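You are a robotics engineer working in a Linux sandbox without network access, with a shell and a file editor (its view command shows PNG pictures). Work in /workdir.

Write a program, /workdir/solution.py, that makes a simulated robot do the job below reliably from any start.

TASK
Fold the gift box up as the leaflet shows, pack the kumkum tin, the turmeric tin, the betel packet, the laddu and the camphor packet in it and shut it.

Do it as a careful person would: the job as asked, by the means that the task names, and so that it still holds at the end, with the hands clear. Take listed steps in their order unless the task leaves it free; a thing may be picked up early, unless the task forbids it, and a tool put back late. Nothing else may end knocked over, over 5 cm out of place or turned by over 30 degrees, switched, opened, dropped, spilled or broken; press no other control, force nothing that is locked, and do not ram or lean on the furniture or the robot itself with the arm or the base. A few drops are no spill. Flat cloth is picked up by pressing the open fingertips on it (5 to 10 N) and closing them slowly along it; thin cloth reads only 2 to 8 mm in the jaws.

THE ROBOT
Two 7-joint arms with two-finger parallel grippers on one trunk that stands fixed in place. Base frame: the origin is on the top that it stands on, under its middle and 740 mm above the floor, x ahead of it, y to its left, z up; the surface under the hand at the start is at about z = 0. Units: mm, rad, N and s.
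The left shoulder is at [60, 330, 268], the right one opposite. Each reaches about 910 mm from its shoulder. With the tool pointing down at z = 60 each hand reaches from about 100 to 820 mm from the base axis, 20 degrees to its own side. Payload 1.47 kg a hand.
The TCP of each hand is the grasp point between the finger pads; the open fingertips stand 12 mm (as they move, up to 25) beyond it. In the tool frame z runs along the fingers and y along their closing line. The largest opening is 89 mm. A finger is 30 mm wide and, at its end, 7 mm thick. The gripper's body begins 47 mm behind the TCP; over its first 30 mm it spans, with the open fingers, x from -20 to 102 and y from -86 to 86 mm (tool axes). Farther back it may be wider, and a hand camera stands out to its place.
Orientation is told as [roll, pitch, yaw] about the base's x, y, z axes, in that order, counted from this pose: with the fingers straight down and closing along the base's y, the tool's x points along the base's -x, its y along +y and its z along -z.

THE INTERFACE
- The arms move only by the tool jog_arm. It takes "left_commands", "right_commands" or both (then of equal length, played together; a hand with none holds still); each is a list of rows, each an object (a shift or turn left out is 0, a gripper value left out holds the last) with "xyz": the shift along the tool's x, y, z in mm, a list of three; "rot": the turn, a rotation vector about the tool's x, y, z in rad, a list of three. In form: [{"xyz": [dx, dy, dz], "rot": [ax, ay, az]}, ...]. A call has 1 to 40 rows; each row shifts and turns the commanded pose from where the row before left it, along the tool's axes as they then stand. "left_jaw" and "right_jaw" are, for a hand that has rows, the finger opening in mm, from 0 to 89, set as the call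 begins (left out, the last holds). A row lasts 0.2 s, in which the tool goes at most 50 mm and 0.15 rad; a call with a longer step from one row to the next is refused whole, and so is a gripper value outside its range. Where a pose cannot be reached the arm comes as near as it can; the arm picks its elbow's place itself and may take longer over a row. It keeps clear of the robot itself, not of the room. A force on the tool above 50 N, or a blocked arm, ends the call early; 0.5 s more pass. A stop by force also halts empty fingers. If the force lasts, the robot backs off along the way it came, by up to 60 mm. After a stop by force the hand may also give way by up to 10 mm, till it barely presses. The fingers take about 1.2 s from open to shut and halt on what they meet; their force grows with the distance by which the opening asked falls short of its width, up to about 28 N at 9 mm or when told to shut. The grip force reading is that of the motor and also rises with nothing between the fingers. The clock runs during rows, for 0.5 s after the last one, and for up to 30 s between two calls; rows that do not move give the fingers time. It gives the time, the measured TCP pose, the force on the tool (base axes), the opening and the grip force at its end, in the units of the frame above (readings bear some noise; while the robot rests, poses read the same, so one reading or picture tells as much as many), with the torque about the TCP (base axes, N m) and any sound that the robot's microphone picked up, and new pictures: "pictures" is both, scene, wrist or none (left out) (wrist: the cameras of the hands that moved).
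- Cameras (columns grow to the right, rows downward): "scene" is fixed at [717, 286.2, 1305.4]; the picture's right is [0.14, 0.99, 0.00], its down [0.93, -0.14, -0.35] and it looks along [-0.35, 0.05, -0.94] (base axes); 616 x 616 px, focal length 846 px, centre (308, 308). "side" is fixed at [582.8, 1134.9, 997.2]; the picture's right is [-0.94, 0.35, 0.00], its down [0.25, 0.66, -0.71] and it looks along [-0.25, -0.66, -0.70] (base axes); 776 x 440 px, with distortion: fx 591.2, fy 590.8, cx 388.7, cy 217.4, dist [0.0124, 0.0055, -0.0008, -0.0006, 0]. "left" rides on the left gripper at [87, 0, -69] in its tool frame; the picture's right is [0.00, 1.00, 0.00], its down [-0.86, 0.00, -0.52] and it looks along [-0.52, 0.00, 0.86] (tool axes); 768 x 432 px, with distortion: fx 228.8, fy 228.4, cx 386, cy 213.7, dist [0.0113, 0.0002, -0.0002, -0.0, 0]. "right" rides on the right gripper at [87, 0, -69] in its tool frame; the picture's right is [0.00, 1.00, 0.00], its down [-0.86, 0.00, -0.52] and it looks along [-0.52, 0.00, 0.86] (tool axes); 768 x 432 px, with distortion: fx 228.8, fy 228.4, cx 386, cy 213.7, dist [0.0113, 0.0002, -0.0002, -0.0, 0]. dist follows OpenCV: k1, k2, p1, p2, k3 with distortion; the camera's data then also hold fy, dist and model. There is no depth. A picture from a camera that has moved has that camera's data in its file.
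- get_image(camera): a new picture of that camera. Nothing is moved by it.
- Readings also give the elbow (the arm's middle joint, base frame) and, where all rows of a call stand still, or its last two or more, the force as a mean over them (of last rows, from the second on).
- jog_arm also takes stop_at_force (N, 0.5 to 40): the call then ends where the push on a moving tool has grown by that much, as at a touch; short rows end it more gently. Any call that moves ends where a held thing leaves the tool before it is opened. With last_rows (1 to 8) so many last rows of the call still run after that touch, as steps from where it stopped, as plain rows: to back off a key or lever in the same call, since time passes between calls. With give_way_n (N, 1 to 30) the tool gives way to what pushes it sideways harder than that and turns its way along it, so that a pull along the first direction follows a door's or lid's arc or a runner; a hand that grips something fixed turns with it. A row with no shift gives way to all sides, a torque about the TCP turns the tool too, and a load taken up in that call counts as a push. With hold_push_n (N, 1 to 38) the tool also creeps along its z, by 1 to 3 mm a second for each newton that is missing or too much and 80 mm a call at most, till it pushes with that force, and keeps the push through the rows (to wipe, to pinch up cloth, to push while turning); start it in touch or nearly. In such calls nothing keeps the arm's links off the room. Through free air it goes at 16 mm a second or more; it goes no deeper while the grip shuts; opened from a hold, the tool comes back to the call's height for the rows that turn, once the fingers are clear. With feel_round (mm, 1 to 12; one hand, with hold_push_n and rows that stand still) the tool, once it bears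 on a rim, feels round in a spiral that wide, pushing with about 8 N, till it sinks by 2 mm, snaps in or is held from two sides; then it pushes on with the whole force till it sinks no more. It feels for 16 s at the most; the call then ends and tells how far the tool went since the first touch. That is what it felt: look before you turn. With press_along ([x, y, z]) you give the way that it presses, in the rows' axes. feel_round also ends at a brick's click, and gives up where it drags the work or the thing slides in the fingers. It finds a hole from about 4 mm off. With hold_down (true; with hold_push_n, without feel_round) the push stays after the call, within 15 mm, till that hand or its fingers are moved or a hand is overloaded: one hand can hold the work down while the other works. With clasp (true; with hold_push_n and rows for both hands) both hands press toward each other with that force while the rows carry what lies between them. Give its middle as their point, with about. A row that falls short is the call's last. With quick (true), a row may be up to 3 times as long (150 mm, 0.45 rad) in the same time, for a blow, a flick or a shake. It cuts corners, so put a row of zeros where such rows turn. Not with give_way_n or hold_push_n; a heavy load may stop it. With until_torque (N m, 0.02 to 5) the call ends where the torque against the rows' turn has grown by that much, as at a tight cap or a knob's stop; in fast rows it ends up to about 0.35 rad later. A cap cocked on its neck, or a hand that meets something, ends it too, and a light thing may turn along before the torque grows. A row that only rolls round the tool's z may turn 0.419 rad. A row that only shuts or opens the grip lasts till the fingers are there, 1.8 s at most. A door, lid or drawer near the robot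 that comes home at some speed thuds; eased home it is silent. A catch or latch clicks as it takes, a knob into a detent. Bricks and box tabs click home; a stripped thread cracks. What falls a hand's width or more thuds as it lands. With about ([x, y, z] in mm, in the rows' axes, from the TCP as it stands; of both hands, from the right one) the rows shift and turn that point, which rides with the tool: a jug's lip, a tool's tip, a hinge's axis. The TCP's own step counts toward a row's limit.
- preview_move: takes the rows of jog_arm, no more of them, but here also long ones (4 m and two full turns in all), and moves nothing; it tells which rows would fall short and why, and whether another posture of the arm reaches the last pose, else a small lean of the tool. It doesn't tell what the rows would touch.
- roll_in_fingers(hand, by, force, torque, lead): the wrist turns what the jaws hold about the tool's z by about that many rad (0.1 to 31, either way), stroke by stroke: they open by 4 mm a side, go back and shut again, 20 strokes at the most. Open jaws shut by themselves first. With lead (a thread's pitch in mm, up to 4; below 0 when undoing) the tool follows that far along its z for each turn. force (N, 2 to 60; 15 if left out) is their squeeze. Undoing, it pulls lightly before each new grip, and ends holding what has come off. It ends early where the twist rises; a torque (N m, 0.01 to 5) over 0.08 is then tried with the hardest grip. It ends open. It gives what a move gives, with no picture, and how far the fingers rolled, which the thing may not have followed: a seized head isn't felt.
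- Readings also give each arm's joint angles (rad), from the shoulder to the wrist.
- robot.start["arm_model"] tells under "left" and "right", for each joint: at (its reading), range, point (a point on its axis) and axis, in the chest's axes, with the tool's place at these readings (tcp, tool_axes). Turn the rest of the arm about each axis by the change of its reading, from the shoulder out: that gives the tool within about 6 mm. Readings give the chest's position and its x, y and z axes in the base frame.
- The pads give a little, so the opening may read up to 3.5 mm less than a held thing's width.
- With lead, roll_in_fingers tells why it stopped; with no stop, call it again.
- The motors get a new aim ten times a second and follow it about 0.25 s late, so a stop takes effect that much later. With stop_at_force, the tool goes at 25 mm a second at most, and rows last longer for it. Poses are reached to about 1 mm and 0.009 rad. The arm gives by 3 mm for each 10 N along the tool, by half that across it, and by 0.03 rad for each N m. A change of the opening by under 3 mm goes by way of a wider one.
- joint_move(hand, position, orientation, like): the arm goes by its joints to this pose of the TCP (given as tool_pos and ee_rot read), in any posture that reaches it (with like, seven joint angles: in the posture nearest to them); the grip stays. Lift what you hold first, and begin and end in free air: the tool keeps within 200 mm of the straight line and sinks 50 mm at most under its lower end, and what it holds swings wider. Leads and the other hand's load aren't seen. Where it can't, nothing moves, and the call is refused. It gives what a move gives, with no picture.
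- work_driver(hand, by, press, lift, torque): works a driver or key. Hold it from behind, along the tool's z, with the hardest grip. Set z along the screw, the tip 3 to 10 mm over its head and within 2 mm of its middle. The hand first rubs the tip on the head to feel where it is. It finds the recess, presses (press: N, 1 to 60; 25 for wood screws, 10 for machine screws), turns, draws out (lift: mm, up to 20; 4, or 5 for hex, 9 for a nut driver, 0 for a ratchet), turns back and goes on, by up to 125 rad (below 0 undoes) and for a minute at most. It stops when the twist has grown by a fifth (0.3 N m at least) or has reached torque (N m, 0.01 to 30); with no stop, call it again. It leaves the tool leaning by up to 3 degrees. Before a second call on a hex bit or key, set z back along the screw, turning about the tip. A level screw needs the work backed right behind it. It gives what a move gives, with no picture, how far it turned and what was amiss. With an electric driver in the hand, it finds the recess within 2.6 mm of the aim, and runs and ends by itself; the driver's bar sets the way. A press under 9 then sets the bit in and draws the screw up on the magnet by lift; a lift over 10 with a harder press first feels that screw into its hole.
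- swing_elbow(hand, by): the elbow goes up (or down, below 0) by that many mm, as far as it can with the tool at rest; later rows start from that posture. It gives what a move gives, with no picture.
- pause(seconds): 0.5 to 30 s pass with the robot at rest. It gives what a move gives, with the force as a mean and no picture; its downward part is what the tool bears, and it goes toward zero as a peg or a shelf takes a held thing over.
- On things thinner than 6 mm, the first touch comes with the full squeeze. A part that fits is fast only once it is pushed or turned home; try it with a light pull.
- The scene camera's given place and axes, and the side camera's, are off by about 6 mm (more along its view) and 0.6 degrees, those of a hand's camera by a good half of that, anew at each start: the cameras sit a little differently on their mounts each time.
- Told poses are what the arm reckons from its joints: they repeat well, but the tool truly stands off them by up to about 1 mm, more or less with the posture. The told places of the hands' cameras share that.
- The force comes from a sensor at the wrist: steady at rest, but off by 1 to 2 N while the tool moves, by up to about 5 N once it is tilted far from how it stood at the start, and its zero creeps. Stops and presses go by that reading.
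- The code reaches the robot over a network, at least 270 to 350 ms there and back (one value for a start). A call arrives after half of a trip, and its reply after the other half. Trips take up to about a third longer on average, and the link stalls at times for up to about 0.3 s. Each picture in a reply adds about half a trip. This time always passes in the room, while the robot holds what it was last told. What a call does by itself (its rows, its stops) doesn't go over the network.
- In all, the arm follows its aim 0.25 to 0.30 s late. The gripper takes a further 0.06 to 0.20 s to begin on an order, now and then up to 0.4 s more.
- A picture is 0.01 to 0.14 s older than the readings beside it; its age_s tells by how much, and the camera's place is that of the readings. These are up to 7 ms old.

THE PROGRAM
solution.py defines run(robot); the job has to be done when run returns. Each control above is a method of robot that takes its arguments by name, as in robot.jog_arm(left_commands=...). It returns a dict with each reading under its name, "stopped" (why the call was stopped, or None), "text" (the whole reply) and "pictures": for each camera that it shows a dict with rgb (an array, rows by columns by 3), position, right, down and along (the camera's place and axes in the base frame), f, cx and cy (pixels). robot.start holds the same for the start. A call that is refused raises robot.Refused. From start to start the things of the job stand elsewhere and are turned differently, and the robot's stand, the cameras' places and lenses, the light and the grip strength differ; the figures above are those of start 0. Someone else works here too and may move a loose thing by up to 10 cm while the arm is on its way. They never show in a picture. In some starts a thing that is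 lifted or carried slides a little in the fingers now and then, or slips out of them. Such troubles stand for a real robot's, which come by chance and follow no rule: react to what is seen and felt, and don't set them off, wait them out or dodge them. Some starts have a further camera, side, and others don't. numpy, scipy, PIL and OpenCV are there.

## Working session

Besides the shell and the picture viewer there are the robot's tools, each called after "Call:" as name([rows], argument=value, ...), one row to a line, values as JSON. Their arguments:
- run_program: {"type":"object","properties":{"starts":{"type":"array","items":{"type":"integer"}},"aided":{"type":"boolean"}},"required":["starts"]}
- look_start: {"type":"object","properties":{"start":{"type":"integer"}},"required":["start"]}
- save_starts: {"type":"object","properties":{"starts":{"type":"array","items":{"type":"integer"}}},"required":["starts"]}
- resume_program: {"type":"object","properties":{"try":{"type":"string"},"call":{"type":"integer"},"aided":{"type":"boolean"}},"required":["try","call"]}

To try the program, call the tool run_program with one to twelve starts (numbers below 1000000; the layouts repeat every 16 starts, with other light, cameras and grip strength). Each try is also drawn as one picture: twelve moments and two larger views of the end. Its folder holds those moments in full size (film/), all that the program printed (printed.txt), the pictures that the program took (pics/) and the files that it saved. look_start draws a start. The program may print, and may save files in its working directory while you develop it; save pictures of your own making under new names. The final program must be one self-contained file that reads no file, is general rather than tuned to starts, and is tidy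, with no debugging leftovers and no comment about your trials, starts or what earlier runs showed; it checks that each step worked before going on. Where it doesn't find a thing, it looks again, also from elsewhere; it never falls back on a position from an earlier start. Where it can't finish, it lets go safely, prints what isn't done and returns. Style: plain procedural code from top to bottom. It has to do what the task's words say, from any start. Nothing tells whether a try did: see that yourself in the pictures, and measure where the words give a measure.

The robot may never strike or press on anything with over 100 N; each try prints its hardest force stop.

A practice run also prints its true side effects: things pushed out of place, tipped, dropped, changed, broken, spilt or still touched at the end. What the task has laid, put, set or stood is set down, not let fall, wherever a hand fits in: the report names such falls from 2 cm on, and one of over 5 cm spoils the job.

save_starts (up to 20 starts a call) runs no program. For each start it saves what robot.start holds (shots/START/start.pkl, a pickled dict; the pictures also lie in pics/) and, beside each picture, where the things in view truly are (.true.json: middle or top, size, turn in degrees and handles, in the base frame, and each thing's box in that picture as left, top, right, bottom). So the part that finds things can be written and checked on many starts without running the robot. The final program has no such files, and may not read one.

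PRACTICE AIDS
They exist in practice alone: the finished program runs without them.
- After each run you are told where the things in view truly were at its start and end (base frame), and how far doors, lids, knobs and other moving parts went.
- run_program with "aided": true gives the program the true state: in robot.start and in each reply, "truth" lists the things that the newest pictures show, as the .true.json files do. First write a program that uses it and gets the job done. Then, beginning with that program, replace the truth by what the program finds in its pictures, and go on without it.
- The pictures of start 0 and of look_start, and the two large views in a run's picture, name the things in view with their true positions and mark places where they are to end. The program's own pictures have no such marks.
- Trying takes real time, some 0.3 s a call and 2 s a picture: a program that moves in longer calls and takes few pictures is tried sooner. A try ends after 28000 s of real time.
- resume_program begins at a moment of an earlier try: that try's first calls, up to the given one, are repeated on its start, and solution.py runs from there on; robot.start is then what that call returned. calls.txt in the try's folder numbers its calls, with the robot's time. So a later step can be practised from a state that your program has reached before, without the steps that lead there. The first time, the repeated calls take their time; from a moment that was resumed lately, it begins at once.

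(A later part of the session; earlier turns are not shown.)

View /tmp/v1.png

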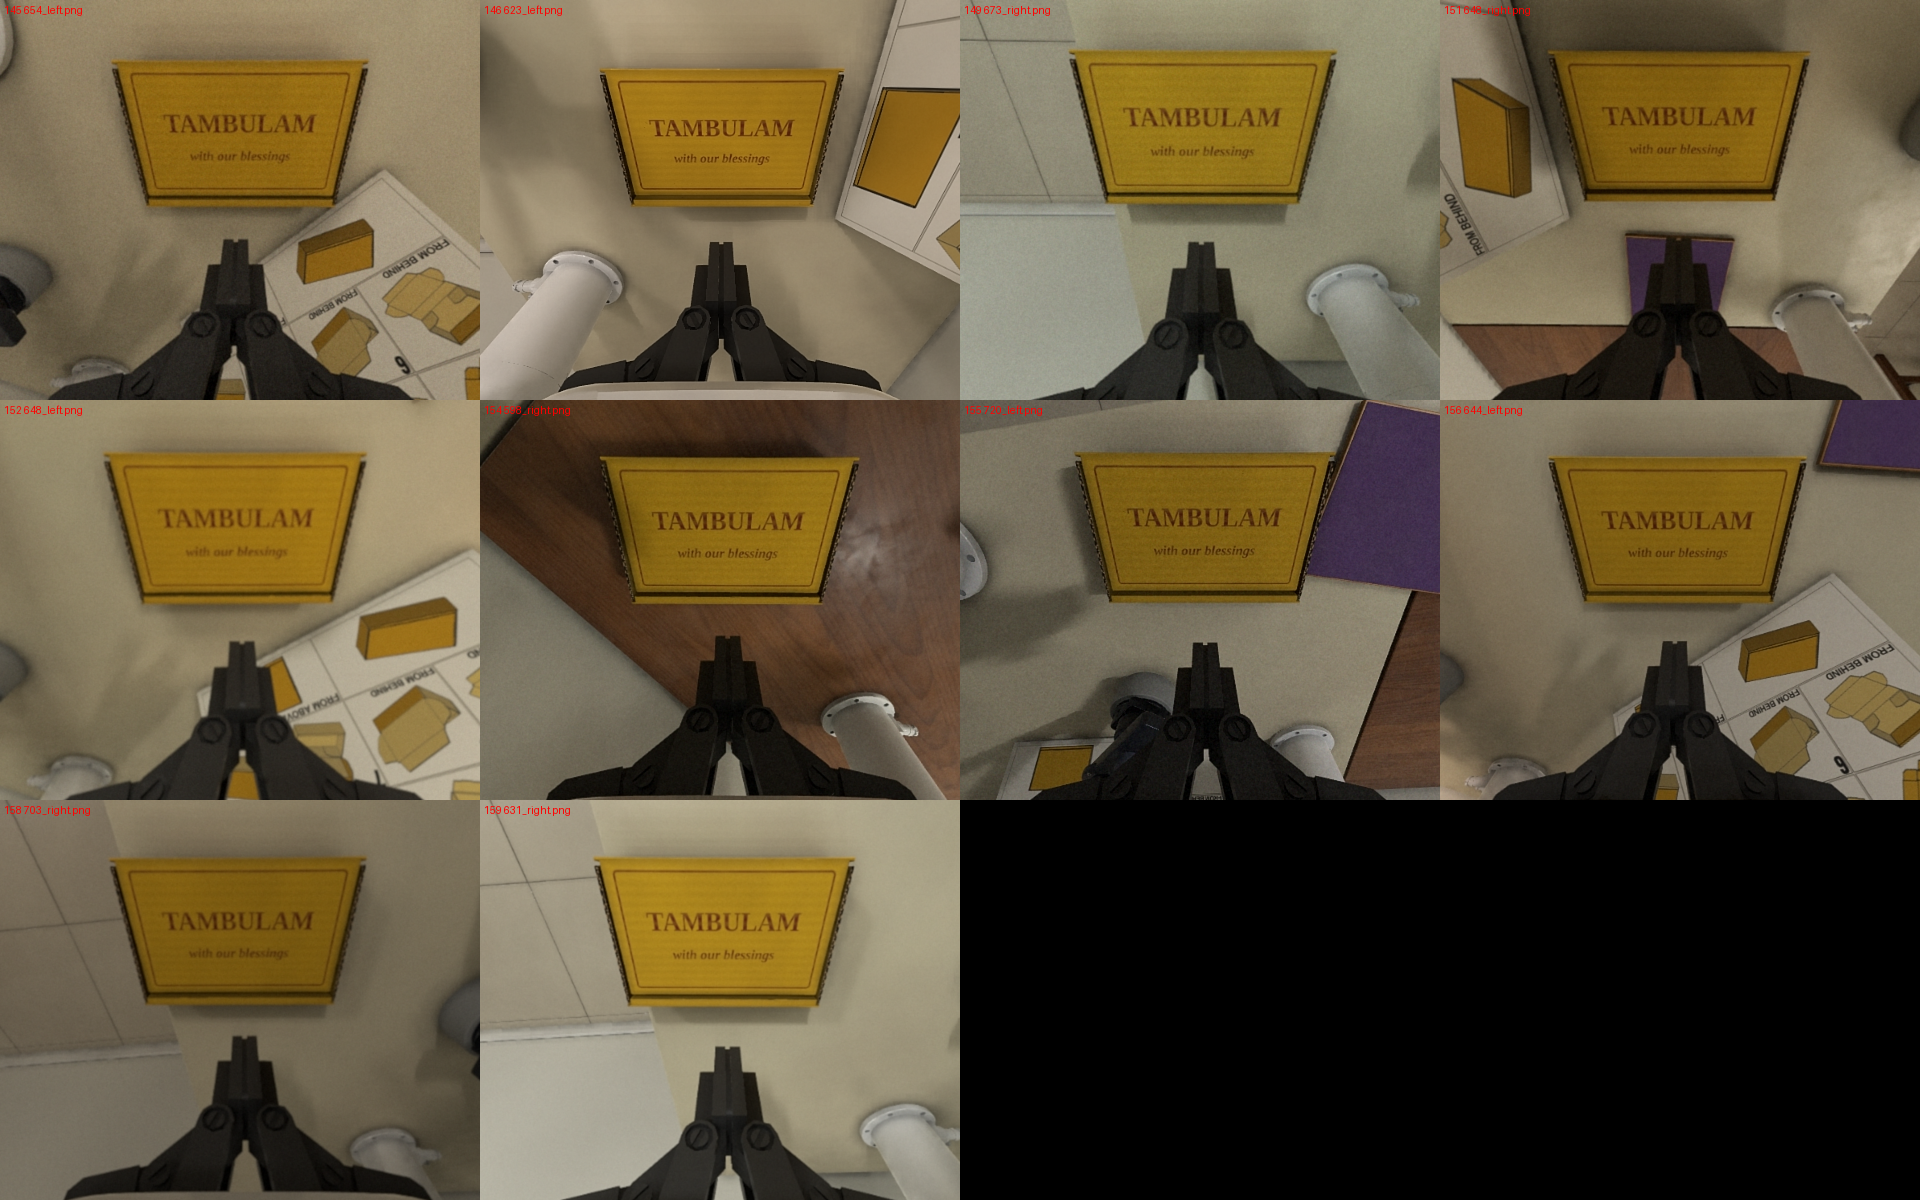

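View /tmp/v2.png

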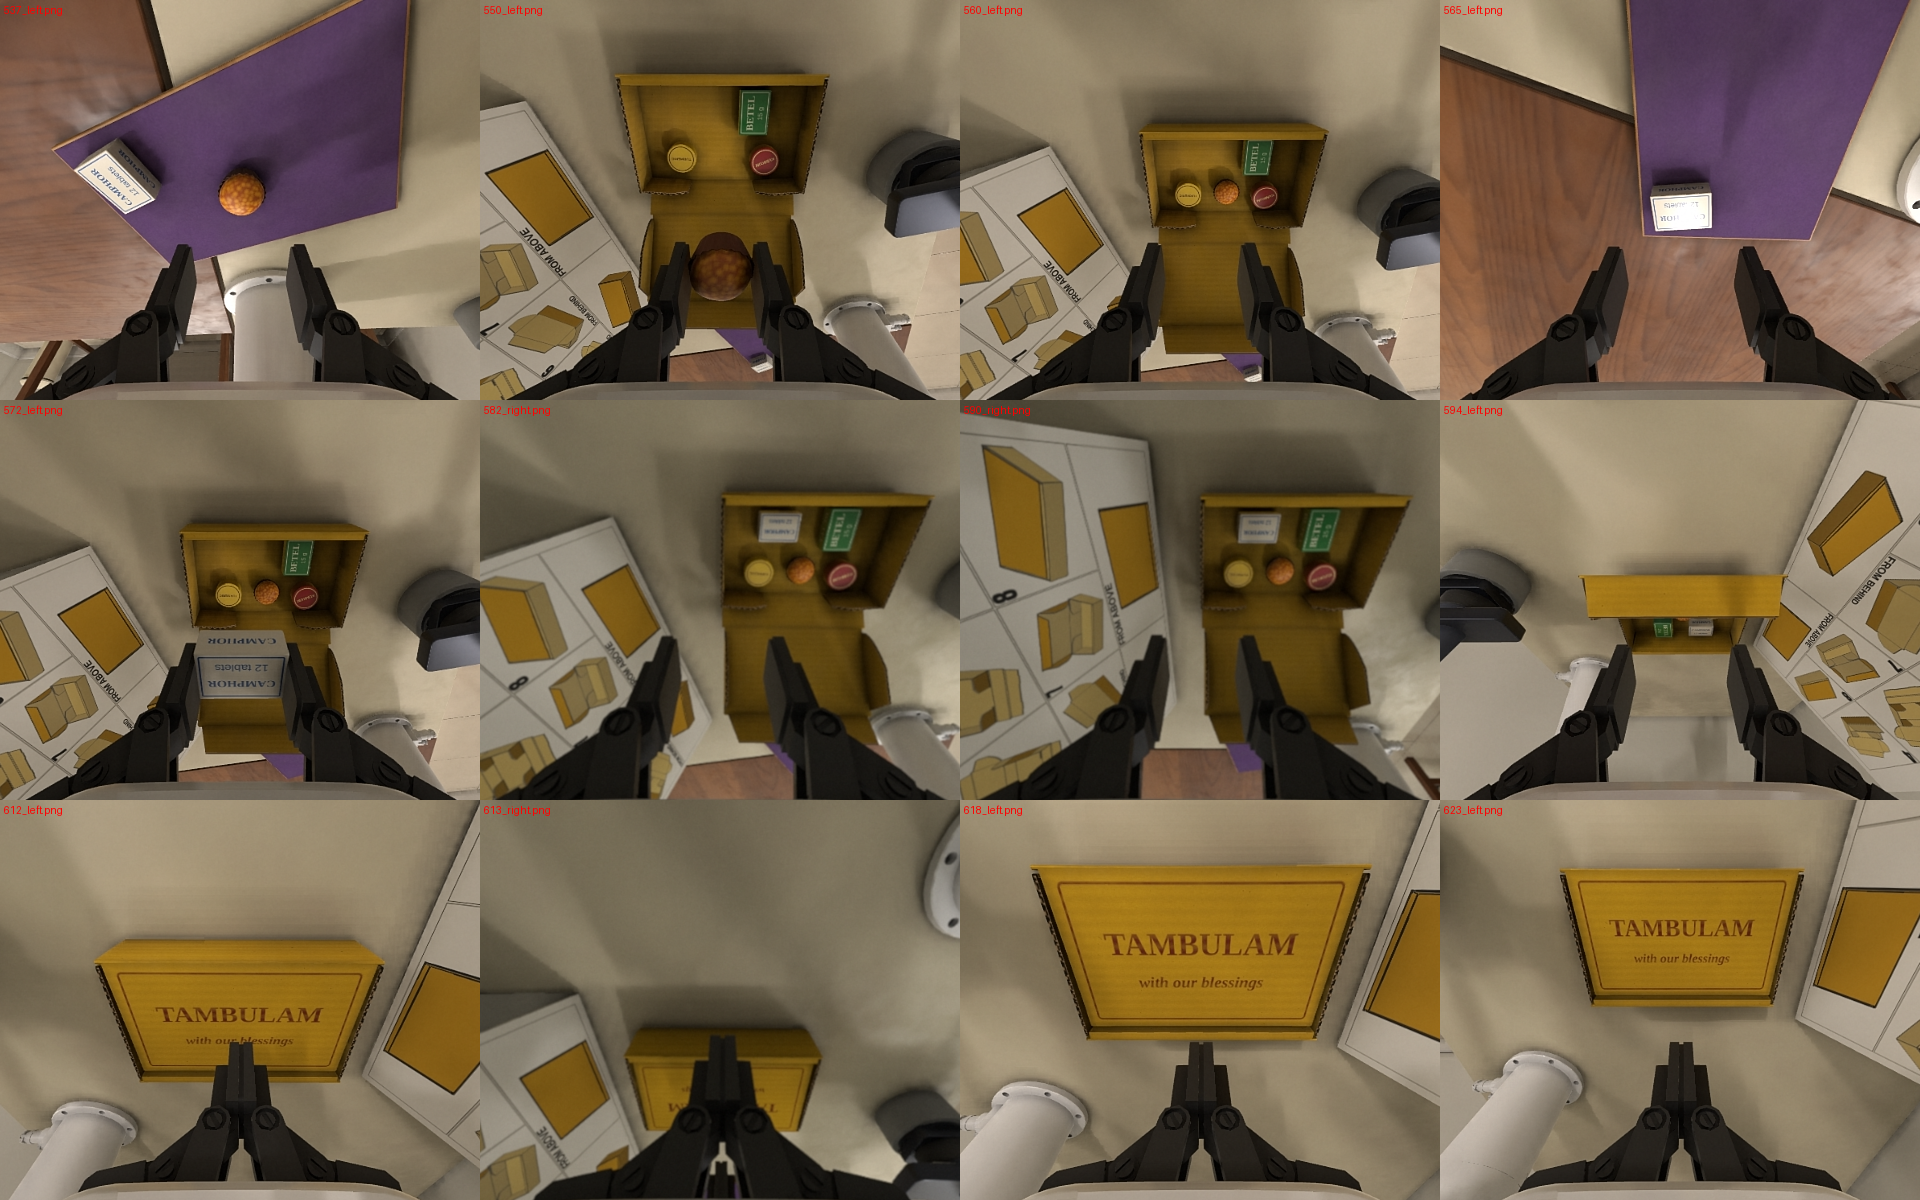

